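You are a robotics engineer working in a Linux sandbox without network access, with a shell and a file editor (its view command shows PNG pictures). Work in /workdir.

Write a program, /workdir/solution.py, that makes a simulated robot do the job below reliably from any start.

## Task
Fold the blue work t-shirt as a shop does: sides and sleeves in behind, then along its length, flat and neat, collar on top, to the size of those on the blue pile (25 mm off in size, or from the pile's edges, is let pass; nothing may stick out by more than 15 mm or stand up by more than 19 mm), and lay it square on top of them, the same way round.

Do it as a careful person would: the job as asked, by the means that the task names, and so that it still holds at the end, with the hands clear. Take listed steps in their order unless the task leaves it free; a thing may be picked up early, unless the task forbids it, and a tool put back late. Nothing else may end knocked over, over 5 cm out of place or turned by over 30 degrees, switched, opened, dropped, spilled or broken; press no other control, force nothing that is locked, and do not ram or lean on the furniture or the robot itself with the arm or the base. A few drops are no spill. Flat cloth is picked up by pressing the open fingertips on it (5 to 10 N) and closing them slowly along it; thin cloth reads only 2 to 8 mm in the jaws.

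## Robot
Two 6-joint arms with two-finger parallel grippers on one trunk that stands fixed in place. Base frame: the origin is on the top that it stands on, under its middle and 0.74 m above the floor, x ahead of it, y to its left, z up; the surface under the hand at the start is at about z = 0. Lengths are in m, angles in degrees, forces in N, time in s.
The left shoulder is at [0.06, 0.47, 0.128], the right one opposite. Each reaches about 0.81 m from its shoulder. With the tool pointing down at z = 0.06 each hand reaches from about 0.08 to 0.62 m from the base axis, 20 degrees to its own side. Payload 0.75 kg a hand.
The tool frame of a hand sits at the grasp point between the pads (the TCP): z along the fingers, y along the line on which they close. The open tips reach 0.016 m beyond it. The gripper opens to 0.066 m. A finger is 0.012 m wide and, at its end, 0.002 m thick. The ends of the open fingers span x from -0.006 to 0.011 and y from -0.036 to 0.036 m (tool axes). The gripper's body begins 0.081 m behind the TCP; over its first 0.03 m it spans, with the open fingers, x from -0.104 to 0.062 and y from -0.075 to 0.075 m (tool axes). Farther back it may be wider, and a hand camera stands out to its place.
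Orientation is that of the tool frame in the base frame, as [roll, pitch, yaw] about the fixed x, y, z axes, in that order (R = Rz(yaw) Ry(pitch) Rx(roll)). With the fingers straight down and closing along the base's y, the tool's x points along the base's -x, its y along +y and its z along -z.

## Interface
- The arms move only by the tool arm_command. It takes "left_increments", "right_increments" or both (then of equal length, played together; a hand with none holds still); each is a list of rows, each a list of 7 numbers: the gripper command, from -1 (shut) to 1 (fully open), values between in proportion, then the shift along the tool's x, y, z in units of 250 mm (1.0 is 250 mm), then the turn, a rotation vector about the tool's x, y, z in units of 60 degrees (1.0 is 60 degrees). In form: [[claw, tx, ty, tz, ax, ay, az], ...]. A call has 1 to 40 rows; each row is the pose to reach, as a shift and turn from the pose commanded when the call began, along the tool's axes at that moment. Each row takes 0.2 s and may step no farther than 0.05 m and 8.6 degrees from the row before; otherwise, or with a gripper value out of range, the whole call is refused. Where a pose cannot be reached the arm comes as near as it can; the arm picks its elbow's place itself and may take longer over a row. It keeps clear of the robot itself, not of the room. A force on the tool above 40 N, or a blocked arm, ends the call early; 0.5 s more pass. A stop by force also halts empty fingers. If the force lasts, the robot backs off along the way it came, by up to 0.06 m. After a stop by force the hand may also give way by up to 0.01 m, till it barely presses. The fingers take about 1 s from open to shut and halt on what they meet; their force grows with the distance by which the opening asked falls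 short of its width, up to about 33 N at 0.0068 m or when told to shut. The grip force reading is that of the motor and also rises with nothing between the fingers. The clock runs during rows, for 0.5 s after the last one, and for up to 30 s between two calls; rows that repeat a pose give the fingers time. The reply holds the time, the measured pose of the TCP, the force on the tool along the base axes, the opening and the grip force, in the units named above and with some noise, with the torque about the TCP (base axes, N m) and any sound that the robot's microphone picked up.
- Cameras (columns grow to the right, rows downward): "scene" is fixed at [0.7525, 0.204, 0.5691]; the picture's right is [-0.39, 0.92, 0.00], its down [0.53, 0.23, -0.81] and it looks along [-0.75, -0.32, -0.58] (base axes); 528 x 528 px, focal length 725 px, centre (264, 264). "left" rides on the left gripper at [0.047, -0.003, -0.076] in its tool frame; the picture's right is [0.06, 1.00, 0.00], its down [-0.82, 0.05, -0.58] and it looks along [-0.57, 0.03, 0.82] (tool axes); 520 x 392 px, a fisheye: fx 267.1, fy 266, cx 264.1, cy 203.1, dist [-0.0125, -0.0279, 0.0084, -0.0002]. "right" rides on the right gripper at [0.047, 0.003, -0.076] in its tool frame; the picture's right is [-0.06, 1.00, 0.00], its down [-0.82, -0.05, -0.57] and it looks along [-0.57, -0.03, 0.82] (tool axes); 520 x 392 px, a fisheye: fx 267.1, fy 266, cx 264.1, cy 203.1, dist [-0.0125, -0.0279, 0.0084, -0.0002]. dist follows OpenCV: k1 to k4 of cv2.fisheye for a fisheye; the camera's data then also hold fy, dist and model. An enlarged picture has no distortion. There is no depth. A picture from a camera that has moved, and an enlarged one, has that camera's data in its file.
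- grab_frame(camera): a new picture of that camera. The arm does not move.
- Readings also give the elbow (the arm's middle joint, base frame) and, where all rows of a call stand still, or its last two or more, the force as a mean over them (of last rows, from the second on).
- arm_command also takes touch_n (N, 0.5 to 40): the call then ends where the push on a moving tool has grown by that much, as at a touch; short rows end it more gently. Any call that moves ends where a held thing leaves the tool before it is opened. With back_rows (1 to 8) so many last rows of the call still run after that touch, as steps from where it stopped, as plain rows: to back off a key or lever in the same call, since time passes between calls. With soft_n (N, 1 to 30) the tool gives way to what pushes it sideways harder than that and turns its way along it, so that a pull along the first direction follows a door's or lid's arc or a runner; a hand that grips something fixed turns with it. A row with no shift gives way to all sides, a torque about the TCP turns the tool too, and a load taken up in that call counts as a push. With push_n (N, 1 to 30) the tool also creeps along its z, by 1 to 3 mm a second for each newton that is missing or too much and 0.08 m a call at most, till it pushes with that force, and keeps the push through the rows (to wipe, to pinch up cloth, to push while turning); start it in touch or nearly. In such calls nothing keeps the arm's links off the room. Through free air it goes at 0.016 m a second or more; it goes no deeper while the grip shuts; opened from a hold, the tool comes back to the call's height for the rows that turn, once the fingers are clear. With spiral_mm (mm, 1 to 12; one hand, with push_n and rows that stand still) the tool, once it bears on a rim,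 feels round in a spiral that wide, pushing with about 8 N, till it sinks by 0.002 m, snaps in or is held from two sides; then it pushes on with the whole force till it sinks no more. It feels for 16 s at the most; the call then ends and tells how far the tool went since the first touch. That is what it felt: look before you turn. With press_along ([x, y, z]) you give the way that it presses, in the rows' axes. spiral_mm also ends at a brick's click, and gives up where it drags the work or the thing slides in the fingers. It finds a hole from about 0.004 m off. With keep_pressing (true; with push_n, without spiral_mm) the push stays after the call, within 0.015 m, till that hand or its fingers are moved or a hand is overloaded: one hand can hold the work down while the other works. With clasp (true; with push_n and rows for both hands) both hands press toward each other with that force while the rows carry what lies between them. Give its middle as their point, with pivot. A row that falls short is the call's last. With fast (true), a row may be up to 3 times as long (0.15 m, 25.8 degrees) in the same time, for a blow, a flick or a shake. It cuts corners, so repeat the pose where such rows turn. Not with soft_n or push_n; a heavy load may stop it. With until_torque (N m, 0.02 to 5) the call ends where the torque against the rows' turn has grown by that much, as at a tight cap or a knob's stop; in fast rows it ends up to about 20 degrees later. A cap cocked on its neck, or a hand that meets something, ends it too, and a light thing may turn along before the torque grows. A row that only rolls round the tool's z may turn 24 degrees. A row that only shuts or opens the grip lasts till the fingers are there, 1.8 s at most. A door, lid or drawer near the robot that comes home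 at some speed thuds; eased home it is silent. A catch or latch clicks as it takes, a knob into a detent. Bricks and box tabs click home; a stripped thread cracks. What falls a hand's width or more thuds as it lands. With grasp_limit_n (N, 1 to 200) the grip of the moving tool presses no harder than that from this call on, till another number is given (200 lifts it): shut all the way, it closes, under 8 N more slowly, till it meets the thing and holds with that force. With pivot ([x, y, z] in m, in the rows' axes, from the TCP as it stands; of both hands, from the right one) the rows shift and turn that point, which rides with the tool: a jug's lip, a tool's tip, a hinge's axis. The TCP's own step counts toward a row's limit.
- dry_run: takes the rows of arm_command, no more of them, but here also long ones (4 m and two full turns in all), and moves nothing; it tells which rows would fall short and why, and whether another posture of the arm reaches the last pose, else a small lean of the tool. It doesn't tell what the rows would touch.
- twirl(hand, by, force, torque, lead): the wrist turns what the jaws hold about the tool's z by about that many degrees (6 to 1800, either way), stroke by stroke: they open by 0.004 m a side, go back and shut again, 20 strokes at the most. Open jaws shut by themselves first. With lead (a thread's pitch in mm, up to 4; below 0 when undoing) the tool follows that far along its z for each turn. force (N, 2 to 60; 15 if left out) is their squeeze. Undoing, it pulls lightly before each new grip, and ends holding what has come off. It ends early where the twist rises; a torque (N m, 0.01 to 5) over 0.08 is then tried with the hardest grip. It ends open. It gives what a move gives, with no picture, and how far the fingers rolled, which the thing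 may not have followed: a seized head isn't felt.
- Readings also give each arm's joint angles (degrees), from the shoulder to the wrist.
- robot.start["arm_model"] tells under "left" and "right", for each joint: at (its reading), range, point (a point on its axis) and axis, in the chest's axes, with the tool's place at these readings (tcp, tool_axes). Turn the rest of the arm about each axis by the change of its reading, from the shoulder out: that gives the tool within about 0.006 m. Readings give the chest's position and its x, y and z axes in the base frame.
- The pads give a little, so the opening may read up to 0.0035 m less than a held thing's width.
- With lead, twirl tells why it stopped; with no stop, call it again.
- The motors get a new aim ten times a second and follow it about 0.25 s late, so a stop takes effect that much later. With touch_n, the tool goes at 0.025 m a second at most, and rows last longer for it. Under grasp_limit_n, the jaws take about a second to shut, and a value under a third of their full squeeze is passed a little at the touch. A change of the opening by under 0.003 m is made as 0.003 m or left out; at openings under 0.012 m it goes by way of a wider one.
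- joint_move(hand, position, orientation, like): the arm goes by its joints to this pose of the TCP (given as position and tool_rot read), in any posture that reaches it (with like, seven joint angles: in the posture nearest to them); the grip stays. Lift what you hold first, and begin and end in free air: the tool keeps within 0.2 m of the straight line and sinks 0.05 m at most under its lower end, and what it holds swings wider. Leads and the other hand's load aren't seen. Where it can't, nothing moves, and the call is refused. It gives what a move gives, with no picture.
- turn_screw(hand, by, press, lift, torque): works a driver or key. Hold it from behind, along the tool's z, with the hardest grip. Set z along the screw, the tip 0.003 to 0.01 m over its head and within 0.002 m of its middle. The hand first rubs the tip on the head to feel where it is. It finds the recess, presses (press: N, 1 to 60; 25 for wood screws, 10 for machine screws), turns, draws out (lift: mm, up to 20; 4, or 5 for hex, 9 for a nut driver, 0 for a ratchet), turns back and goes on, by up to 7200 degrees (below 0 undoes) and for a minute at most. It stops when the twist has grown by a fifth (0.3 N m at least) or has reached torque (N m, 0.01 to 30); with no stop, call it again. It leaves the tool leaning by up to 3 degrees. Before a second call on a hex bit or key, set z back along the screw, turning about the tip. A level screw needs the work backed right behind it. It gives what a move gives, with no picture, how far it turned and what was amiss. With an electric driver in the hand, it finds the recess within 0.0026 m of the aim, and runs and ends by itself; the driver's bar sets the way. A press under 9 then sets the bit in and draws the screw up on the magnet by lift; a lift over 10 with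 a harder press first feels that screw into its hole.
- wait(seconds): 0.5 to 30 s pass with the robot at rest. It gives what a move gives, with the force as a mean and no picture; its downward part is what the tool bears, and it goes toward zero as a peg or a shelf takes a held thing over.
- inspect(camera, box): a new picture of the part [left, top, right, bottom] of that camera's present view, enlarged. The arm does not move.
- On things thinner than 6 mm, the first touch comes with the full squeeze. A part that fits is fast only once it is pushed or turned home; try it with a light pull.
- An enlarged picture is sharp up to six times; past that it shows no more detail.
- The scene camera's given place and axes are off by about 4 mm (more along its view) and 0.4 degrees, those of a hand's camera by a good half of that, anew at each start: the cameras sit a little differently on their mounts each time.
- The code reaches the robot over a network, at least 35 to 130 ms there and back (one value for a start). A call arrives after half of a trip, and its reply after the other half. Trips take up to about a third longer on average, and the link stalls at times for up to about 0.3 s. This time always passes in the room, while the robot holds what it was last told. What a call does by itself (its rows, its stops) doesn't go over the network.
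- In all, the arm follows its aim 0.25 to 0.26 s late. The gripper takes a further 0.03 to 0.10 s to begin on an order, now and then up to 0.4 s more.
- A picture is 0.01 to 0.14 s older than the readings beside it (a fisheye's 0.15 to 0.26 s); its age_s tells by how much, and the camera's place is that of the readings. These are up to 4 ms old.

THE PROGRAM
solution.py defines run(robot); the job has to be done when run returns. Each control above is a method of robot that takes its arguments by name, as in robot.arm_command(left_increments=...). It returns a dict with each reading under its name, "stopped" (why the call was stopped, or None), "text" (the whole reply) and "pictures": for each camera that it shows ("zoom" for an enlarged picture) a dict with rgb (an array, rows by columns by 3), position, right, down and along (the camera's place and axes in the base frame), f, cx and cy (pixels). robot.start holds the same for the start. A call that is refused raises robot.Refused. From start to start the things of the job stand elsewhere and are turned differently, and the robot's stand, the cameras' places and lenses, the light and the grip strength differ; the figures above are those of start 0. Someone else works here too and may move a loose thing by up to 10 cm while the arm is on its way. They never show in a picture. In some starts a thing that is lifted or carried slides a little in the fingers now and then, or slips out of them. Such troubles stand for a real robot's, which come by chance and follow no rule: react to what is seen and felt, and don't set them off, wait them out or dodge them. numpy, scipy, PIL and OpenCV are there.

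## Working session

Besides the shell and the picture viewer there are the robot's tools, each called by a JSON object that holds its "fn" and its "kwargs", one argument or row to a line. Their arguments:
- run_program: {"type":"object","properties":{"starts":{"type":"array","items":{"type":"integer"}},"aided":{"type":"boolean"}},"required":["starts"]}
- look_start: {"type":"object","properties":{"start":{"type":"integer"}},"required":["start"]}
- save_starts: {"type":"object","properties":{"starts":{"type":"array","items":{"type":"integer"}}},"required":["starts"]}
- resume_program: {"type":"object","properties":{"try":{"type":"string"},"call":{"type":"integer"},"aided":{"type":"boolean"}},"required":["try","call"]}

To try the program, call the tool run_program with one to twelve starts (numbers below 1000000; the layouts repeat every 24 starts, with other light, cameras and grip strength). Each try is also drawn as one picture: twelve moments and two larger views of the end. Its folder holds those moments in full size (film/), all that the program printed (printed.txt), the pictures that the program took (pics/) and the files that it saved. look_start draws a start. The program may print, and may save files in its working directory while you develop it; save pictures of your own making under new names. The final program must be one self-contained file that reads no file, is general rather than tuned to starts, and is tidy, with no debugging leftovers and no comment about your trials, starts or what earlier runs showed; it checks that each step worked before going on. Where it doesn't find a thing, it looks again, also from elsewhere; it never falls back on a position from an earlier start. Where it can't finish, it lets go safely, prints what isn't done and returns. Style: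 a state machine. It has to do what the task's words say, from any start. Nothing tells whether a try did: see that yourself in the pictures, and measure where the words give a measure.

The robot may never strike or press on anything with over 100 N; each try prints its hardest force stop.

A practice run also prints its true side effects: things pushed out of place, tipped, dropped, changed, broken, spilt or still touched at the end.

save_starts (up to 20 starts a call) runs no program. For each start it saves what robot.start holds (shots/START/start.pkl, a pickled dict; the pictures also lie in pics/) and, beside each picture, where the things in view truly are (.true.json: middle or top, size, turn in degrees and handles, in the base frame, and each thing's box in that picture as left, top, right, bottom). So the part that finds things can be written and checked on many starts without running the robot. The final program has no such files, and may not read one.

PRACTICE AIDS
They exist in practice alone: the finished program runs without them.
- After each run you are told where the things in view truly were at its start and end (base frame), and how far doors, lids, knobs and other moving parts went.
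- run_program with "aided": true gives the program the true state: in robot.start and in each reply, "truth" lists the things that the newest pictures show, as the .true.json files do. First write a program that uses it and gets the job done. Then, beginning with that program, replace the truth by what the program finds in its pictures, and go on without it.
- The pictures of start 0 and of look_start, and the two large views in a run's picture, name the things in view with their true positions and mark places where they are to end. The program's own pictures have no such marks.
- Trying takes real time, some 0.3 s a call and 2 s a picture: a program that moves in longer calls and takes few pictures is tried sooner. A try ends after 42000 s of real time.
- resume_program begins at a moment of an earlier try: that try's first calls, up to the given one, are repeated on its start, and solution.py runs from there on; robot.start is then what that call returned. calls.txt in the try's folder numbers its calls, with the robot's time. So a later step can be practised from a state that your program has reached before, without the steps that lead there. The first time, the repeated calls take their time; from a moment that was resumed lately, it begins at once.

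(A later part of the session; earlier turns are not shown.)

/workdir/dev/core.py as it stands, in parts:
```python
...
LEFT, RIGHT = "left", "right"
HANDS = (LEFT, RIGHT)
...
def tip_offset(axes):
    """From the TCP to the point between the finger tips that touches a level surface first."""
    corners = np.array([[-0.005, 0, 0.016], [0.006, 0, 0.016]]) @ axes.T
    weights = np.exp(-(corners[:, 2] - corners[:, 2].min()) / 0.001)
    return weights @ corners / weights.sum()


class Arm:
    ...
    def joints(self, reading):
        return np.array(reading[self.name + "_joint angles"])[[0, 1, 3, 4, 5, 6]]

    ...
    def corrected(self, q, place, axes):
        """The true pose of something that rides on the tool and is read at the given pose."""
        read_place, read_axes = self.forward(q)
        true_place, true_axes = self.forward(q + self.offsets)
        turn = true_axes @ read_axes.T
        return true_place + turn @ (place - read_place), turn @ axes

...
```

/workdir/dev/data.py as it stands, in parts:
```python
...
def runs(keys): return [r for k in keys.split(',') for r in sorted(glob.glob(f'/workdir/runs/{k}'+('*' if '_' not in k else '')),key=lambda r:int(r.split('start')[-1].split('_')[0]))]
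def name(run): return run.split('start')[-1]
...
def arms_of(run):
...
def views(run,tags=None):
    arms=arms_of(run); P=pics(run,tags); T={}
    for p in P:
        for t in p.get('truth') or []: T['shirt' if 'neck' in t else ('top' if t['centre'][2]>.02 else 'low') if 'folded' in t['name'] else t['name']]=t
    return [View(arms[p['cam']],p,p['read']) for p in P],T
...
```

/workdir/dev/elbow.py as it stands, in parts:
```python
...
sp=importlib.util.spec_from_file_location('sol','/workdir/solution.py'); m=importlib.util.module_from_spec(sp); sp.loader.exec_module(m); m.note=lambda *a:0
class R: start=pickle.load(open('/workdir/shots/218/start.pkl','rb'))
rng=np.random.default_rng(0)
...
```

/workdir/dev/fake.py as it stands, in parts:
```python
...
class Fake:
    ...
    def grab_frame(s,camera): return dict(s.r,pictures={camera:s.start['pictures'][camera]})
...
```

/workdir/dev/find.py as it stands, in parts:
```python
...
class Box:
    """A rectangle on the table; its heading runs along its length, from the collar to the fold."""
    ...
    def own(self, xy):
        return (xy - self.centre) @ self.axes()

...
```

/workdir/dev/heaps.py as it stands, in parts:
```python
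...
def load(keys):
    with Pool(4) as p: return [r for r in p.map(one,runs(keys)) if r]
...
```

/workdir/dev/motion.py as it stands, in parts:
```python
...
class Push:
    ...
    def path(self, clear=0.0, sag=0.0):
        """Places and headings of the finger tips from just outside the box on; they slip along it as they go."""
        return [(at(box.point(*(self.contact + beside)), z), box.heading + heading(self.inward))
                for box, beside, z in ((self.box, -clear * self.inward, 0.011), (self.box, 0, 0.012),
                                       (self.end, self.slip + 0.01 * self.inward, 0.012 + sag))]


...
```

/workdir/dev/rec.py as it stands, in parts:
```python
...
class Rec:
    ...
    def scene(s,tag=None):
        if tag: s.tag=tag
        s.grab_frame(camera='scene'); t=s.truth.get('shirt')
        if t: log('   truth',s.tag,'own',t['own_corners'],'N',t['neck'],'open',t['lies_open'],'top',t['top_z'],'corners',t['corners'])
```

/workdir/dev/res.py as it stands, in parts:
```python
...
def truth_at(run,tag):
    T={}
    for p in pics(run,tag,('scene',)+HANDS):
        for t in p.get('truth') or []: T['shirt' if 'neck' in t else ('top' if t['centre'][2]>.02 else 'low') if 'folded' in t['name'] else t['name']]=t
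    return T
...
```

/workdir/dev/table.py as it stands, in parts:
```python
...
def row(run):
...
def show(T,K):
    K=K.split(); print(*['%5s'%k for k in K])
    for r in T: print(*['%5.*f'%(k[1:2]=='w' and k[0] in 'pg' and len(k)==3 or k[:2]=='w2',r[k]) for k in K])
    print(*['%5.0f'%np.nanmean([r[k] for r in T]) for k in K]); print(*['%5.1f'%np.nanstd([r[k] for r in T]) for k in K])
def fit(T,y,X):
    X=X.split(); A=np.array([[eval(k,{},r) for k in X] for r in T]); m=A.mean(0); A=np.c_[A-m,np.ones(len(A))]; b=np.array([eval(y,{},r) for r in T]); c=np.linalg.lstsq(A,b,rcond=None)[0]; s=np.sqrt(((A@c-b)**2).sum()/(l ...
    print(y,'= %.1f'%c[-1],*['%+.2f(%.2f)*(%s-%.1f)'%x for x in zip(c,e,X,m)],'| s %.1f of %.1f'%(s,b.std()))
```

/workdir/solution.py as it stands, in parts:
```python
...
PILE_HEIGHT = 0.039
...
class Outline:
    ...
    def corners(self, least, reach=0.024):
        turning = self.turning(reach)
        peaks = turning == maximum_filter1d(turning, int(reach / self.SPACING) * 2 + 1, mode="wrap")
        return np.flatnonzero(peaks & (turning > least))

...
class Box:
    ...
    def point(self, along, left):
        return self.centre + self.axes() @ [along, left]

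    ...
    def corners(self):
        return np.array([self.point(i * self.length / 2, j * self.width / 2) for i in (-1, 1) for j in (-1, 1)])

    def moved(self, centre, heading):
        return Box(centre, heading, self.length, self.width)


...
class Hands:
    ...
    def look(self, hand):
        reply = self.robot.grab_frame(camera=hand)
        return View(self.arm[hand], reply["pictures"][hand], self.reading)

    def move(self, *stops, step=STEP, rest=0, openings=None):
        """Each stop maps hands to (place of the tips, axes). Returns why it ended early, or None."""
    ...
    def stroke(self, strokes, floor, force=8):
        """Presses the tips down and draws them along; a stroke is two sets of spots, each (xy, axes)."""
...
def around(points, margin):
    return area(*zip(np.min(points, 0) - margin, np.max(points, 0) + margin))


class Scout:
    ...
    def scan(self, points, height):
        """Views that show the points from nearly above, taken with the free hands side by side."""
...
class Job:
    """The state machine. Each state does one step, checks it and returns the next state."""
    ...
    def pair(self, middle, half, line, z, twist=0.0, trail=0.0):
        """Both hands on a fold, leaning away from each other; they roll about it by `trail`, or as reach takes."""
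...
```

```bash
cd /workdir && cat > dev/lat.py <<'E'
import sys,re; sys.path.insert(0,'/workdir/dev')
from table import *
def more(run):
    r=row(run)
    if not r or name(run) in('697','689','696','679'): return None
    L=open(run+'/log.txt').read(); m=re.search(r"## strip (\{.*?\}) (\{.*?\})",L); S,P=Box(**eval(m[1])),Box(**eval(m[2]))
    V,T=views(run,'patted,sweep'); s=T['shirt']; H=pickle.load(open(run+'/hist.pkl','rb')); arms=arms_of(run)
    def tip(q,h):
        a=arms[h]; p,A=a.corrected(a.joints(q),np.array(q[h+'_position']),Rotation.from_euler('xyz',q[h+'_tool_rot'],degrees=True).as_matrix()); return p+tip_offset(A)
    for k,tag in(('h','layonpile'),('m','hang3'),('d','mid')):
        q=[q for n,t,q in H if t==tag][-1]; l,rr=tip(q,LEFT),tip(q,RIGHT); r[k+'dz']=(l-rr)[2]*1e3; a,b=P.own(l[:2]),P.own(rr[:2]); r[k+'dx']=(a-b)[0]*1e3; r[k+'y']=(a+b)[1]*500
    r['Ne']=P.own(np.array(s['neck'][:2]))[1]*1e3; r['Me']=P.own(np.array(s['centre'][:2]))[1]*1e3; r['ph']=P.heading; r['sh']=S.heading-90
    oc=P.own(np.array(s['own_corners'])[:,:2])*1e3; r['He']=oc[:2,1].mean()
    r['asym']=(r['near']-r['far'])/2; r['Sc']=r['Ne']+r['asym']
    r['quad']=''.join('(%d,%d)'%tuple(p) for p in P.own(np.array(s['corners'])[:,:2])*1e3)
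    return r
T=[r for r in map(more,runs(sys.argv[1])) if r]; pickle.dump(T,open('/tmp/lat.pk','wb'))
show(T,'n Ne Sc Me He asym ph sh skew il ir pdz hdz hdx hy mdz mdx my ddx dy pwl pwr regrip')
for r in T[-6:]: print(r['n'],r['quad'])
for X in('hdz','skew','asym','il-ir','ph','hy','pwl-pwr','twl-twr','hdz skew asym il-ir ph','mdz mdx hy my'): fit(T,'Ne',X)
E
python dev/lat.py 036,037,038
```

```text
    n    Ne    Sc    Me    He  asym    ph    sh  skew    il    ir   pdz   hdz   hdx    hy   mdz   mdx    my   ddx    dy   pwl   pwr regrip
  664    -1    10    -4   -33    11     1     2   -13    54    46    -1     9     4    -3    11     0    -3     8     1   7.0   7.3     0
  665    -3     8    -4   -40    11     0     1   -11    49    45     2     1     2    -4     3     2    -3     4    -2   6.2   7.4     0
  666    -4     4    -6   -36     8    -2     1   -11    51    47    -1     6     4    -1     4     3    -3     5    -1   6.2   6.5     0
  667     2    -6    -0   -15    -8     1     0   -11    52    49    -0     6     3    -2     3     4    -2     5    -0   6.5   6.5     1
  668    -9    -6    -5   -34     2    -2     1   -13    48    47    -0     3     4    -5    -2    -1    -2    -2    -4   7.6   7.6     0
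  669    10    15     7   -10     4    -0     2   -14    53    48     3     6     4    -4    -2     1    -2     4    -2   6.5   6.7     0
  670   -12    -4    -8   -19     8    -0     1   -10    60    58     4     2     1    -3     5     2    -3     3    -4   6.3   6.6     0
  671   -13    -2    -6   -35    11     4     2   -11    62    55    -2     1     1    -3     5     2    -3     6     0   7.8   5.7     1
  673    14    33     6   -34    18    -2     1    -9    65    56    -4     8     5    -2     3    -1    -3     7    -2   6.7   4.4     1
  674    -0    -2    -3   -20    -2    -5     2   -11    63    57    -1     3     4    -4    -5    -1    -2     2    -5   6.8   4.9     1
  675   -28   -20    -2   -26     8    -2     1   -11    62    56     1     7     4    -5     6     1    -4     4    -1   7.4   7.8     0
  676     2     8     1   -14     6     2     1   -14    51    51     4     4     2    -1     3     1    -1     1    -0   7.3   6.2     0
  677    -9    -6    -2   -51     3     3    -0    -8    58    47     0     5     2    -2     4     1    -1     1    -0   6.7   7.4     0
  678    -3    11     2    -7    14     3    -0    -7    57    45    -1     8     4    -0     5     3    -0     7     3   7.0   6.6     0
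  680    -5     7     2   -11    11     4     0    -7    57    53     0    10     1    -1    11     2    -0     6     3   6.5   6.8     0
  681    11    15    -5   -27     4     3     0   -14    59    50     5     3     1    -0     6     1    -0     4     2   7.7   6.9     0
  682    26    22     5    -3    -4     0     0   -12    58    51    -3     5     5    -1     1     0     0     3     1   6.7   6.8     0
  683     9    25     2   -26    16     7     1    -9    56    53    -2     4     1    -2    10     1    -0     4     2   6.2   6.4     0
  684    -5     3     3   -25     8     3     0    -4    62    55     1     2     4    -0     5     2     1     5     3   6.7   7.3     0
  685     2    12    -3   -23    10     2     0   -10    64    56     1     5     3    -2     1     2    -0     7     2   6.5   7.6     0
  686     6    13     3   -18     7     1     0    -9    62    58    -2     6     0    -1     6    -0    -0     4     2   6.4   6.2     0
  687    12    22     6   -28    10    -0     0    -7    58    53     2     8     6    -1     5     2     0     4     3   6.1   7.0     0
  688     9    12     4   -19     3     5     1   -12    72    60     0     5     1    -0    14     3    -1     4     4   6.3   7.0     0
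  690    -1     4     2    -7     5     1     0   -14    64    57     0     4     4    -1     9     1     0     1     2   6.3   6.1     0
  691    12    14     1    11     2     7    -0    -7    70    62     1     4     4    -2    10     3     0     5     3   6.8   7.8     0
  692     1     1     1   -19    -1    -1     0   -11    75    65     2     2     7    -2     2     0    -1     6    -0   7.3   7.3     0
  693    17    16     4   -32    -2     4     1   -15    69    61    -1     3     2    -1     8     3    -1     5     1   7.0   6.7     0
  694   -13    -3    -1   -23    10     1     1   -12    65    57     1     8     1     3     5     2     0     5     1   7.2   6.7     1
  698     8    -4    -1   -36   -13    -1     0   -11    67    57     1     0     2    -1     4     1     0     6     2   6.8   5.5     1
  699     4     7     1   -16     2    -1     0    -6    70    60    -1     6     4    -1     5     1    -0     6     1   7.0   8.0     0
  680     1     7     0   -23     6     1     1   -10    60    54     0     5     3    -2     5     1    -1     4     1     7     7     0
 10.1  10.8  11.0   3.9  12.5   6.8   2.6   0.6   2.6   6.8   5.3   2.0   2.4   1.6   1.5   4.0   1.3   1.4   2.1   2.2   0.5   0.8   0.4
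691 (160,-141)(172,134)(-148,158)(-154,-133)
692 (159,-126)(156,132)(-164,148)(-160,-144)
693 (181,-118)(169,137)(-152,156)(-146,-141)
694 (187,-130)(187,125)(-144,141)(-126,-153)
698 (158,-133)(170,130)(-157,147)(-148,-148)
699 (158,-138)(168,125)(-162,144)(-150,-152)
Ne = 1.3 -0.16(0.83)*(hdz-4.8) | s 11.2 of 10.8
Ne = 1.3 -0.40(0.77)*(skew--10.3) | s 11.1 of 10.8
Ne = 1.3 -0.45(0.29)*(asym-5.7) | s 10.7 of 10.8
Ne = 1.3 +0.55(0.66)*(il-ir-6.6) | s 11.0 of 10.8
Ne = 1.3 +0.83(0.76)*(ph-1.3) | s 10.9 of 10.8
Ne = 1.3 +1.96(1.28)*(hy--1.7) | s 10.7 of 10.8
Ne = 1.3 +0.45(2.24)*(pwl-pwr-0.1) | s 11.2 of 10.8
Ne = 1.3 +0.60(0.69)*(twl-twr-2.6) | s 11.0 of 10.8
Ne = 1.3 +0.58(0.92)*(hdz-4.8) -0.39(0.82)*(skew--10.3) -0.57(0.35)*(asym-5.7) +0.29(0.70)*(il-ir-6.6) +1.13(0.81)*(ph-1.3) | s 11.0 of 10.8
Ne = 1.3 +0.09(0.57)*(mdz-4.8) -0.76(1.68)*(mdx-1.4) -0.41(2.22)*(hy--1.7) +3.66(2.24)*(my--1.1) | s 10.7 of 10.8
```

```bash
cd /workdir && cat > dev/lat2.py <<'E'
import sys,re; sys.path.insert(0,'/workdir/dev')
from table import *
T=pickle.load(open('/tmp/lat.pk','rb'))
for r in T:
    run=glob.glob(f"/workdir/runs/*_start{r['n']}")[0]
    L=open(run+'/log.txt').read(); m=re.search(r"## strip (\{.*?\}) (\{.*?\})",L); S,P=Box(**eval(m[1])),Box(**eval(m[2]))
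    V,Tr=views(run,'turn'); s=Tr['shirt']; oc=S.own(np.array(s['own_corners'])[:,:2])*1e3; N=S.own(np.array(s['neck'][:2]))*1e3
    r['N0']=N[1]; r['H0']=oc[:2,1].mean(); r['dN']=r['Ne']-N[1]; r['dH']=r['He']-r['H0']; r['div']=r['dN']-r['dH']; r['hs0']=oc[1,0]-oc[0,0]; r['s0']=oc[2:,1].mean()
    V,Tr=views(run,'patted,sweep'); oc=P.own(np.array(Tr['shirt']['own_corners'])[:,:2])*1e3; r['hs1']=oc[1,0]-oc[0,0]; r['dS']=oc[2:,1].mean()-r['s0']; r['h0y'],r['h1y']=oc[:2,1]; r['hx']=oc[:2,0].mean()
    H=pickle.load(open(run+'/hist.pkl','rb')); arms=arms_of(run)
    def tip(q,h):
        a=arms[h]; p,A=a.corrected(a.joints(q),np.array(q[h+'_position']),Rotation.from_euler('xyz',q[h+'_tool_rot'],degrees=True).as_matrix()); return p+tip_offset(A)
    if r['n'] in(690,693,699):
        for n,t,q in H:
            if t in('strip','lifted'): print(r['n'],n,*[np.r_[S.own(tip(q,h)[:2]),tip(q,h)[2]].round(3) for h in HANDS],q['left_wrist_force'],q['right_wrist_force'],q['left_gripper_width'])
show(T,'n N0 H0 dN dS dH div hs0 hs1 hx h0y h1y shem hem W skew regrip')
for X in('skew','regrip','H0','N0'): fit(T,'div',X)
fit(T,'dN','dH'); fit(T,'dN','N0'); fit(T,'dH','H0')
E
python dev/lat2.py
```

```text
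690 107 [0.194 0.096 0.161] [ 0.19  -0.093  0.158] [-1.8, 18.8, -4.9] [-14.2, -10.3, -5.4] 0.0659
690 108 [0.197 0.076 0.029] [ 0.191 -0.074  0.03 ] [-1.4, 7.4, 0.5] [2.3, 1.4, 3.9] 0.0659
690 111 [0.189 0.072 0.005] [ 0.191 -0.073  0.005] [-3.9, 16.5, 10.5] [7.2, 3.9, 14.6] 0.0659
690 112 [0.185 0.071 0.005] [ 0.191 -0.073  0.005] [-3.3, 8.9, 17.2] [5.4, 3.3, 18.8] 0.0659
690 113 [0.184 0.07  0.005] [ 0.191 -0.073  0.005] [-2.8, 1.9, 20.4] [5.4, 2.3, 19.7] 0.0659
690 114 [0.182 0.065 0.005] [ 0.195 -0.073  0.005] [0.3, -6.2, 17.4] [3.6, 3.3, 17.7] 0.0063
690 115 [0.196 0.074 0.051] [ 0.188 -0.069  0.053] [0.8, -1.9, -4.9] [0.1, 1.0, -4.9] 0.0061
693 112 [0.199 0.087 0.158] [ 0.196 -0.086  0.159] [-3.2, 17.8, -5.5] [-15.4, -10.7, -5.5] 0.066
693 113 [0.2   0.066 0.031] [ 0.196 -0.063  0.029] [0.1, -1.4, 3.1] [6.9, 4.9, 1.7] 0.066
693 116 [0.195 0.064 0.002] [ 0.198 -0.066  0.003] [0.4, 0.2, 12.0] [3.9, 3.5, 8.7] 0.066
693 117 [0.193 0.063 0.002] [ 0.199 -0.066  0.003] [-1.5, 2.8, 17.8] [5.8, 3.7, 20.2] 0.066
693 118 [0.192 0.062 0.002] [ 0.199 -0.066  0.003] [-0.5, -3.9, 21.1] [-2.9, -3.7, 18.8] 0.066
693 119 [0.192 0.062 0.002] [ 0.199 -0.066  0.003] [-0.6, -0.8, 19.7] [-0.5, -1.1, 20.2] 0.066
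693 120 [0.189 0.06  0.002] [ 0.202 -0.069  0.003] [2.7, -12.0, 17.6] [5.5, 5.0, 18.1] 0.007
693 121 [0.202 0.066 0.049] [ 0.195 -0.062  0.052] [0.2, -1.8, -4.8] [0.8, 0.0, -5.8] 0.0065
699 112 [0.194 0.093 0.155] [ 0.19  -0.091  0.156] [-1.7, 11.6, -1.4] [-1.0, -0.9, 0.3] 0.0656
699 113 [0.191 0.074 0.024] [ 0.19  -0.069  0.028] [-2.8, 14.3, 0.0] [1.4, 1.7, 2.8] 0.0656
699 116 [0.19  0.072 0.002] [ 0.192 -0.072  0.002] [-0.5, -11.1, 11.1] [0.4, 0.8, 9.8] 0.0653
699 117 [0.188 0.071 0.001] [ 0.193 -0.072  0.002] [-0.1, -9.4, 16.8] [-0.1, -0.2, 18.9] 0.0656
699 118 [0.187 0.07  0.001] [ 0.193 -0.072  0.002] [-2.1, -2.2, 18.9] [-0.3, -1.1, 20.4] 0.0659
699 119 [0.187 0.07  0.001] [ 0.193 -0.072  0.002] [-4.4, 11.3, 19.6] [-1.3, -1.2, 21.2] 0.0659
699 120 [0.186 0.065 0.001] [ 0.191 -0.077  0.002] [1.9, -11.5, 17.8] [1.5, -0.2, 19.0] 0.007
699 121 [0.196 0.072 0.045] [ 0.186 -0.069  0.05 ] [1.6, -10.0, -3.7] [2.3, 2.1, -5.1] 0.0067
    n    N0    H0    dN    dS    dH   div   hs0   hs1    hx   h0y   h1y  shem   hem     W  skew regrip
  664   -11   -32    10   -11    -1    11   -22    -1  -136   -99    33   264   293   306   -13     0
  665   -12   -18    10   -22   -22    31   -15   -14  -135  -122    43   263   310   322   -11     0
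  666    -8   -24     4   -14   -11    15    -5     0  -131  -110    39   262   302   297   -11     0
  667     8    -5    -6    -8   -10     4   -24    26   -97   -80    49   270   291   320   -11     1
  668    -3   -22    -6    -2   -12     6   -17    -5  -139  -118    49   260   310   313   -13     0
  669    -6   -16    16     3     6    10   -15    -2  -125   -83    63   280   300   308   -14     0
  670    -7   -20    -5   -29     1    -5    -8    -5  -129   -77    39   258   285   299   -10     0
  671   -10   -21    -3   -12   -14    11    -9     9  -108   -90    19   258   281   299   -11     1
  673   -17   -28    32   -20    -5    37   -11    28  -109   -90    23   266   283   296    -9     1
  674    -1   -15     0    15    -5     5   -14    16  -125   -67    27   278   273   271   -11     1
  675    -9   -15   -20    10   -11    -9   -14    12  -146   -84    32   252   285   278   -11     0
  676    -6   -18     8    -3     4     4   -16    -4  -139   -86    57   257   299   309   -14     0
  677    -3    -1    -6   -17   -50    44   -13    15  -130  -120    18   268   296   327    -8     0
  678   -12    -2     9   -29    -5    14   -13    16  -141   -43    29   260   263   295    -7     0
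  680   -12    -9     7    11    -2    10    -9    -5  -126   -59    37   266   275   305    -7     0
  681    -5     0    16   -14   -28    43    -6    -8  -121   -87    33   266   287   294   -14     0
  682     3     1    23   -26    -5    28   -17     4  -142   -65    58   269   288   313   -12     0
  683   -17    -7    26    32   -19    45   -11     3  -136   -99    46   274   300   304    -9     0
  684    -8   -16     3     0    -9    12   -11     2  -122   -85    35   262   287   295    -4     0
  685   -10   -13    12     0   -10    23   -13    14  -144   -92    45   262   295   293   -10     0
  686   -10    -6    16    22   -12    29    -5     6  -144   -56    20   270   265   278    -9     0
  687   -11    -7    23     4   -21    44    -9     8  -138  -104    49   260   303   319    -7     0
  688    -2    -9    12   -23   -10    21   -10    -1  -137   -83    45   263   291   290   -12     0
  690    -6   -19     5   -22    12    -7    -6    -3  -131   -72    59   269   293   308   -14     0
  691    -2    10    14   -47     1    13   -12     7  -136   -67    89   276   305   301    -7     0
  692    -0   -12     2   -18    -7     9   -15     1  -136   -79    41   268   287   291   -11     0
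  693     1   -27    16     7    -5    21   -13   -10  -130   -87    23   263   282   294   -15     0
  694   -11   -32    -2   -27     9   -11   -19    12  -119   -87    40   256   290   303   -12     1
  698    11   -21    -3   -14   -15    12   -13    14  -148  -114    41   265   304   306   -11     1
  699    -5   -21     9    -3     5     4    -6     4  -141   -78    47   276   289   300    -6     0
  680    -6   -14     7    -9    -8    16   -12     5  -131   -86    41   265   290   301   -10     0
 10.1   6.5  10.1  11.1  17.0  12.0  15.8   4.7  10.0  11.6  18.8  15.0   6.7  11.6  12.6   2.6   0.4
div = 15.7 +1.13(1.11)*(skew--10.3) | s 16.1 of 15.8
div = 15.7 -7.76(7.32)*(regrip-0.2) | s 16.0 of 15.8
div = 15.7 +0.64(0.27)*(H0--14.2) | s 14.9 of 15.8
div = 15.7 -0.54(0.45)*(N0--6.1) | s 15.9 of 15.8
dN = 7.4 +0.06(0.17)*(dH--8.3) | s 11.4 of 11.1
dN = 7.4 -0.58(0.30)*(N0--6.1) | s 10.8 of 11.1
dH = -8.3 -0.43(0.21)*(H0--14.2) | s 11.5 of 12.0
```

```bash
cd /workdir && cat > dev/lat3.py <<'E'
import sys,re; sys.path.insert(0,'/workdir/dev')
from table import *
from res import truth_at
T=pickle.load(open('/tmp/lat.pk','rb')); U=[]
for r in T:
    run=glob.glob(f"/workdir/runs/*_start{r['n']}")[0]
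    L=open(run+'/log.txt').read(); m=re.search(r"## strip (\{.*?\}) (\{.*?\})",L); S,P=Box(**eval(m[1])),Box(**eval(m[2]))
    try:
      s=truth_at(run,'turn')['shirt']; N0=S.own(np.array(s['neck'][:2]))[1]*1e3; r['N0']=N0
      for k,tag in(('h','hang3'),('m','mid'),('d','down'),('l','laid'),('p','patted')):
        s=truth_at(run,tag)['shirt']; n=P.own(np.array(s['neck'][:2]))*1e3; r[k+'Nx'],r[k+'N'],r[k+'Nz']=n[0],n[1]-N0,s['neck'][2]*1e3
        oc=np.array(s['own_corners'])[:2]; c=P.own(oc[:,:2]).mean(0)*1e3; r[k+'Hx'],r[k+'H'],r[k+'Hz']=c[0],c[1],oc[:,2].mean()*1e3; r[k+'M']=P.own(np.array(s['centre'][:2]))[1]*1e3
      U.append(r)
    except KeyError as e: pass
show(U,'n N0 hNx hNz hN mNx mN dNx dN pN hHx hHz hH mHx mH pHx pH hM pM hdz skew')
fit(U,'pN','hN'); fit(U,'pN','mN'); fit(U,'hN','hdz skew'); fit(U,'pH','hH')
E
python dev/lat3.py; cat dev/sc.py
```

```text
    n    N0   hNx   hNz    hN   mNx    mN   dNx    dN    pN   hHx   hHz    hH   mHx    mH   pHx    pH    hM    pM   hdz  skew
  664   -11  -250    41    -2  -233    34  -162    12    10  -223    40   -33  -224   -13  -136   -33    -6    -4     9   -13
  665   -12  -246    25     9  -232    35  -171    15    10  -221    39   -31  -223   -20  -135   -40    -2    -4     1   -11
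  666    -8  -248    27    13  -255    38  -168     8     4  -217    48   -27  -220   -20  -131   -36     3    -6     6   -11
  667     8  -239    42    12  -261    11  -159     3    -6  -213    84    -5  -217     2   -97   -15     6    -0     6   -11
  668    -3  -246    21     3  -239    17  -182    -1    -6  -231    46   -28  -235   -18  -139   -34    -0    -5     3   -13
  669    -6  -255    19     3  -224    23  -182    20    16  -215    62    -9  -220     2  -125   -10     3     7     6   -14
  670    -7  -242    27   -13  -235    19  -169    -2    -5  -217    42    -5  -214     1  -129   -19    -3    -8     2   -10
  671   -10  -262    53   -11  -254    21  -151    12    -3  -217    66   -27  -223   -19  -108   -35    -9    -6     1   -11
  673   -17  -247    58    27  -249    42  -139    39    32  -217    64   -22  -218   -18  -109   -34     5     6     8    -9
  674    -1  -265    49    -1  -268    18  -151     6     0  -227    58   -20  -232    -6  -125   -20     2    -3     3   -11
  675    -9  -278    31    -7  -244    12  -173   -13   -20  -226    36   -20  -226    -5  -146   -26     1    -2     7   -11
  676    -6  -244    22    10  -226    22  -171    10     8  -212    41   -16  -217    -5  -139   -14     3     1     4   -14
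  677    -3  -247    23    -3  -230     3  -178    -1    -6  -222    56   -36  -231   -35  -130   -51     1    -2     5    -8
  678   -12  -248    37     2  -246    13  -166    13     9  -212    47   -10  -230    -2  -141    -7    -0     2     8    -7
  680   -12  -251    22    21  -237    33  -172    21     7  -213    50    -7  -232     2  -126   -11     2     2    10    -7
  681    -5  -252    26    26  -235    32  -171    16    16  -208    50   -18  -219   -14  -121   -27     1    -5     3   -14
  682     3  -255    30    19  -238    36  -177    25    23  -219    50    -2  -229     4  -142    -3     6     5     5   -12
  683   -17  -242    22    27  -239    42  -175    28    26  -217    46   -24  -230   -14  -136   -26     1     2     4    -9
  684    -8  -244    25     5  -274    27  -173    15     3  -210    56   -25  -221   -22  -122   -25     1     3     2    -4
  685   -10  -250    19    10  -246    21  -178    16    12  -221    37   -23  -232   -11  -144   -23    -3    -3     5   -10
  686   -10  -289    29    15  -282    29  -180    25    16  -222    44   -10  -227    -3  -144   -18     7     3     6    -9
  687   -11  -251    28    27  -250    40  -172    25    23  -223    44   -18  -232   -12  -138   -28     8     6     8    -7
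  688    -2  -250    27     6  -248    36  -171    15    12  -206    44   -15  -214    -3  -137   -19     4     4     5   -12
  690    -6  -265    29    12  -246    42  -169    17     5  -219    48     1  -214    13  -131    -7     5     2     4   -14
  691    -2  -221    23    -1  -242    17  -172    17    14  -215    46     9  -231    16  -136    11    -1     1     4    -7
  692    -0  -256    25    -5  -240    14  -179     5     2  -224    46   -24  -229   -13  -136   -19    -1     1     2   -11
  693     1  -253    23     8  -247    32  -173    19    16  -210    54   -35  -222   -21  -130   -32     0     4     3   -15
  694   -11  -257    43    -1  -221    20  -180     4    -2  -217    62    -6  -214    -5  -119   -23     6    -1     8   -12
  698    11  -267    51    -7  -245    26  -180     4    -3  -229    60   -29  -224   -15  -148   -36     0    -1     0   -11
  699    -5  -259    26    15  -286    32  -178    10     9  -214    46   -10  -219    -3  -141   -16     3     1     6    -6
  680    -6  -253    31     7  -246    26  -171    13     7  -218    50   -18  -224    -9  -131   -23     1     0     5   -10
 10.1   6.5  12.1  10.6  11.2  15.6  10.4   9.8  10.5  11.1   6.2  10.1  11.2   6.5  10.8  11.6  12.5   3.7   3.9   2.4   2.6
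pN = 7.4 +0.73(0.13)*(hN-7.3) | s 7.8 of 11.1
pN = 7.4 +0.73(0.15)*(mN-26.3) | s 8.4 of 11.1
hN = 7.3 +1.55(0.84)*(hdz-4.8) +0.22(0.78)*(skew--10.3) | s 11.1 of 11.2
pH = -22.6 +0.99(0.10)*(hH--17.5) | s 5.9 of 12.5
"""python dev/sc.py runs tags cols w [cam]: raw pictures sheet"""
import sys; sys.path.insert(0,'/workdir/dev')
from data import *
a=sys.argv[1:]; ims=[];L=[]
for run in runs(a[0]):
    for tag in a[1].split(','):
        for p in pics(run,tag,tuple(a[4].split(',')) if len(a)>4 else ('scene',)):
            ims.append(p['rgb']); L.append(f"{name(run)} {tag} {p['n']}")
sheet(ims,'/workdir/viz/s.png',int(a[2]),int(a[3]),L)
```

```bash
cd /workdir && cat > dev/lat4.py <<'E'
import sys,re; sys.path.insert(0,'/workdir/dev')
from table import *
from res import truth_at
T=pickle.load(open('/tmp/lat.pk','rb'))
for r in T:
    run=glob.glob(f"/workdir/runs/*_start{r['n']}")[0]
    L=open(run+'/log.txt').read(); m=re.search(r"## strip (\{.*?\}) (\{.*?\})",L); P=Box(**eval(m[2]))
    Tr=truth_at(run,'patted,sweep'); B=Box(Tr['top']['centre'][:2],Tr['top']['yaw']-90,.372,.286)
    for k,X in(('e',P),('t',B)):
        Q=X.own(np.array(Tr['shirt']['corners'])[:,:2])*1e3; c=Q[Q[:,0]<0]; f=Q[Q[:,0]>0]; c=c[c[:,1].argsort()]; f=f[f[:,1].argsort()]
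        r[k+'Sc'],r[k+'Fc']=c[:,1].mean(),f[:,1].mean(); r['Sw'],r['Fw']=np.ptp(c[:,1]),np.ptp(f[:,1]); r[k+'Fx']=f[:,0].mean(); r[k+'Fs']=f[-1,0]-f[0,0]; r[k+'Sx']=c[:,0].mean()
        r['SR'],r['SL'],r['FR'],r['FL']=-c[0,1],c[-1,1],-f[0,1],f[-1,1]
show(T,'n Ne eSc tSc eFc tFc Sw Fw tSx tFx eFs tFs SR SL R L FR FL C F'); fit(T,'eSc','Ne'); fit(T,'eSc','hdz'); print(Tr['shirt'],Tr['top'])
E
python dev/lat4.py
```

```text
    n    Ne   eSc   tSc   eFc   tFc    Sw    Fw   tSx   tFx   eFs   tFs    SR    SL     R     L    FR    FL     C     F
  664    -1   -11     2     1    -1   306   237  -135   175    -7     5   150   155   152   154   119   118   173   188
  665    -3   -16    -5     2    -1   310   244  -146   170    -8     3   160   150   161   161   123   121   186   178
  666    -4   -23   -20    -4    -6   281   234  -152   173     2     6   161   120   164   133   123   111   183   181
  667     2    -7     3    -4    -1   311   268  -114   195    -0     6   152   159   148   172   135   133   175   205
  668    -9    -8     5    -4    -5   315   238  -145   173   -17    -7   153   163   152   160   124   114   178   192
  669    10     8    21     8     2   312   241  -145   176   -12     2   135   176   142   167   118   123   177   195
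  670   -12   -11    -4    -6    -5   296   248  -156   167    -1     3   152   144   153   146   129   119   190   176
  671   -13   -11    -7     3     0   294   251  -111   203    -7    -2   155   140   160   139   125   126   165   207
  673    14    19    26    -1    -4   287   254  -111   197     8    17   117   170   133   163   131   123   172   208
  674    -0    -5    10   -13   -14   254   232  -124   192     1    13   117   137   129   142   130   102   167   207
  675   -28   -15   -13    -5    -7   265   245  -147   171     1     4   145   119   148   130   129   116   174   185
  676     2     3     9    -7    -3   310   251  -149   174    -2    -0   146   164   150   159   128   123   185   181
  677    -9    -2     6    -1     2   326   260  -141   172    -3     1   157   169   157   170   128   131   173   194
  678    -3     7     7    -4    -0   292   251  -143   170     8     5   139   153   138   157   126   125   171   187
  680    -5    -9   -12     9     5   301   238  -129   178   -24   -22   162   139   160   146   114   124   178   196
  681    11    -8    -6    -0     4   270   255  -153   175     2     0   140   129   153   140   123   132   188   181
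  682    26     1    -0    -1    -5   294   267  -149   169    11    14   148   147   150   163   139   128   174   191
  683     9     9     9     2    -4   290   253  -159   167    -5     0   136   154   154   150   130   123   195   175
  684    -5    -2     1     5     6   283   245  -144   183    -6    -5   141   142   149   147   116   129   180   192
  685     2     8    19    -1     2   293   253  -156   167     2     8   128   165   134   159   125   128   186   180
  686     6    -6   -13    -1    -5   266   241  -154   170    -1    -3   146   120   147   131   126   115   175   188
  687    12     2     6     5     3   320   258  -143   169     4     9   155   166   156   163   126   132   186   178
  688     9    11    15     1     4   285   262  -149   168     9    10   127   158   136   154   127   135   178   185
  690    -1    -4    -6     5     2   306   259  -137   177    -7    -6   159   148   160   148   127   132   179   187
  691    12    13    17    -3     0   292   276  -150   168    12    13   129   163   138   163   138   138   183   184
  692     1     2     8     3     1   293   259  -155   165    -2     5   138   155   140   151   129   130   178   190
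  693    17     8     4     9     3   297   256  -147   178   -12   -10   145   153   155   139   125   130   179   194
  694   -13    -6    -4    -3    -5   296   256  -142   181    -0     4   151   144   156   146   133   123   181   186
  698     8    -1     6    -1     2   296   264  -146   172    12    15   142   154   155   151   130   134   173   187
  699     4    -4     1    -6   -12   297   264  -152   168    10    19   147   150   150   150   144   120   183   183
  680     1    -2     3    -0    -1   295   252  -143   175    -1     3   144   150   149   152   127   125   179   189
 10.1  10.8   9.4  10.6   4.9   4.7  16.2  10.7  12.7   9.5   8.5   8.5  11.9  14.6   9.1  11.0   6.3   7.9   6.6   8.9
eSc = -1.9 +0.53(0.13)*(Ne-1.3) | s 7.7 of 9.4
eSc = -1.9 +0.26(0.72)*(hdz-4.8) | s 9.7 of 9.4
{'name': 'blue work t-shirt', 'centre': [0.38, 0.121, 0.05], 'corners': [[0.531, -0.021, 0.056], [0.545, 0.243, 0.057], [0.215, 0.267, 0.042], [0.222, -0.03, 0.04]], 'top_z': 0.072, 'own_corners': [[0.231, 0.044, 0.047], [0.237, 0.169, 0.047], [0.287, 0.161, 0.048], [0.292, 0.089, 0.048]], 'lies_open': 0.29, 'neck': [0.197, 0.127, 0.041]} {'name': 'folded blue work t-shirt', 'centre': [0.37, 0.12, 0.029], 'size': [0.286, 0.372, 0.02], 'yaw': 91.0, 'tilt': 0, 'foot_top_z': [0.02, 0.039]}
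```

```bash
cd /workdir && python dev/sc.py 038_start690,038_start693 hang3,mid 6 320 left,right,zoom
```

```text
(no output)
```

View /workdir/viz/s.png

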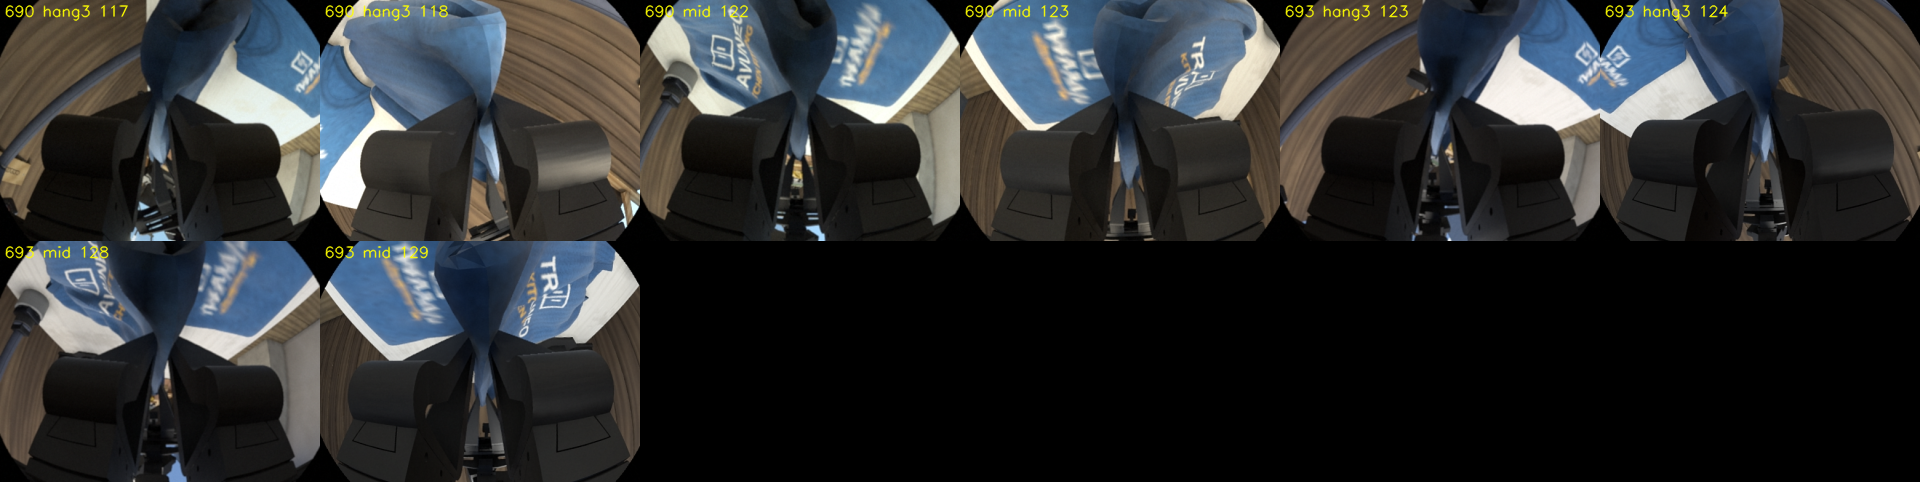

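```bash
cd /workdir && sed -n 100,122p runs/040_start712/calls.txt; cat dev/rec.py; cat dev/height.py
```

```text
100 172.2 s arm_command
101 174.0 s arm_command
102 180.4 s arm_command
103 183.3 s arm_command
104 185.8 s arm_command
105 187.6 s arm_command
106 189.4 s arm_command
107 191.0 s arm_command
108 199.6 s arm_command
109 205.2 s arm_command
110 206.7 s arm_command
111 208.7 s arm_command
112 208.7 s grab_frame
113 208.8 s grab_frame
114 210.8 s arm_command
115 210.9 s grab_frame
116 210.9 s grab_frame
117 214.1 s arm_command
118 216.7 s arm_command
119 220.7 s arm_command
120 222.4 s arm_command
121 223.9 s arm_command
122 223.9 s grab_frame
"""dev-only recorder around the robot: logs calls, saves pictures with truth"""
import pickle,time,numpy as np,os
np.set_printoptions(precision=3,suppress=True,linewidth=200)
def log(*a):
    with open('log.txt','a') as f: print(*a,file=f)
def START(): return int(os.getcwd().split('start')[-1].split('_')[0])
class Rec:
    def __init__(s,robot):
        s._r=robot; s.start=robot.start; s.Refused=robot.Refused; s.n=0; s.k=0; s.t0=time.time(); s.last=robot.start; s.truth={}; s.tag=''; s.hist=[]; s.hands=None
        s._note(robot.start)
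    def _note(s,r):
        for t in r.get('truth') or []:
            s.truth['shirt' if 'neck' in t else ('top' if t['centre'][2]>.02 else 'low') if 'folded' in t['name'] else t['name']]=t
    def __getattr__(s,name):
        def call(**k):
            r=getattr(s._r,name)(**k); s.n+=1; s._note(r)
            if 'left_position' in r: s.last=r
            rd={k_:v for k_,v in s.last.items() if k_ not in('pictures','truth','arm_model')}
            if name=='arm_command':
                s.hist.append((s.n,s.tag,rd)); pickle.dump(s.hist,open('hist.pkl','wb'))
                log(f"[{s.n} t={r['time_s']} real={time.time()-s.t0:.0f}] {s.tag}",*[f"{h[0].upper()}{np.array(r[h+'_position'])} F{np.round(r[h+'_wrist_force']).astype(int)} w{r[h+'_gripper_width']:.4f}" for h in('left','right') if h+'_increments' in k],r['stopped'] or '')
                extra=[l for l in r['text'].split('\n') if 'reach' in l or not l.startswith(('time_s','left','right','chest')) and l.strip()]
                if extra: log('     text:',' | '.join(extra)[:300])
            if name in('grab_frame','inspect'):
                p=dict(next(iter(r['pictures'].values()))); p.update(cam=k['camera'],read=rd,truth=r.get('truth'),n=s.n)
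                if s.hands is not None: p['cal']={h:(a.offsets,a.mount) for h,a in s.hands.arm.items()}
                s.k+=1; pickle.dump(p,open(f"p{s.k:03d}_{s.tag}_{k['camera']}.pkl",'wb'))
            return r
        return call
    def scene(s,tag=None):
        if tag: s.tag=tag
        s.grab_frame(camera='scene'); t=s.truth.get('shirt')
        if t: log('   truth',s.tag,'own',t['own_corners'],'N',t['neck'],'open',t['lies_open'],'top',t['top_z'],'corners',t['corners'])
"""python dev/height.py runs tags cols [z0] : fused ortho + plane-sweep heights"""
import sys; sys.path.insert(0,'/workdir/dev')
from data import *
def heights(V,xr,yr,zs,res=.001,win=17):
    G=Grid(xr,yr,res); S=[]
    for z in zs:
        s=0;w=0;q=0;w2=0
        for v in V:
            a,m=v.from_above(G,z); g=np.log(a.astype(np.float32).sum(-1)+30); g=cv2.GaussianBlur(g,(0,0),1)-cv2.GaussianBlur(g,(0,0),5)
            g=g/np.sqrt(cv2.GaussianBlur(g*g,(0,0),7)+1e-5); p=v.pose()[0]; d=np.sqrt(((G.xy-p[:2])**2).sum(-1)+(p[2]-z)**2)
            k=(shrink(m,8)*((p[2]-z)/d)**4).astype(np.float32); s=s+k*g; w=w+k; q=q+(k*g)**2; w2=w2+k*k
        S.append(cv2.GaussianBlur(s*s-q,(0,0),win/3)/(cv2.GaussianBlur(w*w-w2,(0,0),win/3)+1e-4))
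    S=np.array(S); return G,np.array(zs)[S.argmax(0)],S.max(0)
def picture(V,xr,yr,z0,T=None):
    G,Z,C=heights(V,xr,yr,np.arange(z0-.004,z0+.054,.002),win=27); M=shrink(grow(Chart(V,z0+.012,G).share>.5,15),19)
    im=cv2.applyColorMap(np.clip((Z-z0)/.05*255,0,255).astype(np.uint8),cv2.COLORMAP_TURBO)[...,::-1].copy(); im[~M|(C<.08)]//=4
    print('height pct',np.percentile(Z[M&(C>.15)]-z0,[5,25,50,75,95,99]),'conf',np.median(C[M]))
    return np.hstack([cam.grid(np.clip(fuse(V,G,z0+.018)*1.3,0,255).astype(np.uint8),xr,yr,.001,T),cam.grid(im,xr,yr,.001)])
if __name__=='__main__':
    rows=[];L=[]
    for r in runs(sys.argv[1]):
        for tag in sys.argv[2].split(','):
            V,T=views(r,tag)
            if V: rows.append(picture(V,(.15,.59),(-.09,.33),float(sys.argv[4]) if len(sys.argv)>4 else .039,list(T.values()))); L.append(r.split('/')[-1]+' '+tag)
    sheet(rows,'/workdir/viz/s.png',int(sys.argv[3]),rows[0].shape[1],L)
```

```bash
cd /workdir && cp solution.py dev/best040.py && cat > dev/xres.py <<'E'
# resume harness (dev only); appended to a final build
import sys,os,glob; sys.path.insert(0,'/workdir/dev')
from rec import *
def setup(robot,src):
    ST=pickle.load(open('/workdir/shots/218/start.pkl','rb')); r=Rec(robot); first=r.wait(seconds=.5); r.start={**ST,**first}
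    job=Job(r); r.hands=job.hands
    for h,(o,m) in pickle.load(open(f'/workdir/runs/{src}/cal.pk','rb')).items(): job.arm[h].offsets,job.arm[h].mount=o,m
    cast=pickle.load(open(f'/workdir/runs/{src}/cast.pk','rb')); pickle.dump(cast,open('cast.pk','wb'))
    for h,c in cast.items(): job.arm[h].cast=c
    r.tag='x'; r.scene(); [job.hands.look(h) for h in HANDS]
    t=r.truth['top']; job.pile=Box(t['centre'][:2],t['yaw']-90,.35,.278); job.pile=job.pile.moved(job.pile.point(.003,0),job.pile.heading)
    return job,r
def report(job,r,tag,look=True):
    r.tag=tag; r.grab_frame(camera='scene')
    if look:
        job.hands.move(job.pair(job.pile.centre,.18,90,.25)); job.scout.scan(around(job.pile.corners(),.04),.29)
    t,s=r.truth['top'],r.truth['shirt']; B=Box(t['centre'][:2],t['yaw']-90,.372,.286); f=lambda p:'(%d,%d)'%tuple(B.own(np.array(p[:2]))*1e3)
    print(tag,'slab',t['centre'],t['yaw'],'low',r.truth.get('low',{}).get('centre'),'N',f(s['neck']),'M',f(s['centre']),'own',*map(f,s['own_corners']),'quad',*map(f,s['corners']),'top',s['top_z'])
def spots(job,along,left,right,twist=0):
    poses=job.pair(job.pile.point(along,(left+right)/2),(left-right)/2,job.pile.heading+90,.1,twist)
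    return {hand:(tip[:2],axes) for hand,(tip,axes) in poses.items()}
E
cat dev/best040.py dev/xres.py - > solution.py <<'E'
def run(robot):
    job,r=setup(robot,'040_start712'); report(job,r,'a',False)
    job.hands.move(job.pair(job.pile.centre,.18,90,.25))
    job.hands.stroke([(spots(job,-.10,.105,-.065),spots(job,-.10,.08,-.09))],PILE_HEIGHT+.014,force=4); report(job,r,'b')
E
```

```text
(no output)
```

{"fn": "resume_program", "kwargs": {
  "try": "040_start712",
  "call": 116,
  "aided": true
}}

```text
start 712: the program ran to its end; ended at 224 s after 15 calls; force stops 0; side effects: crew pile was pushed out of place; picture: runs/041_start712/film.png
truly, at the start (base frame, m): blue work t-shirt middle [0.35, -0.02, 0.021], its own corners (two of the hem, then the upper outer ends) [[0.584, 0.145, 0.012], [0.505, 0.001, 0.002], [0.269, -0.191, 0.008], [0.373, 0.051, 0.035]], the middle of its top edge [0.298, -0.214, 0.002], 23% lying open
truly, at the end (base frame, m): blue work t-shirt middle [0.383, 0.107, 0.051], its own corners (two of the hem, then the upper outer ends) [[0.246, 0.015, 0.048], [0.242, 0.128, 0.047], [0.297, 0.073, 0.044], [0.306, 0.116, 0.051]], the middle of its top edge [0.204, 0.099, 0.041], 28% lying open; folded blue work t-shirt middle [0.374, 0.106, 0.029], turned 94.0 degrees; folded blue work t-shirt middle [0.357, 0.11, 0.009], turned 94.0 degrees
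a slab [0.374, 0.106, 0.029] 94.0 low [0.357, 0.11, 0.009] N (-168,18) M (10,5) own (-133,-71) (-130,43) (-77,-22) (-65,20) quad (171,-119) (172,134) (-158,152) (-154,-125) top 0.074
b slab [0.374, 0.106, 0.029] 94.0 low [0.357, 0.11, 0.009] N (-170,4) M (9,0) own (-134,-81) (-130,31) (-79,-27) (-67,14) quad (172,-119) (168,135) (-159,142) (-152,-139) top 0.076
```

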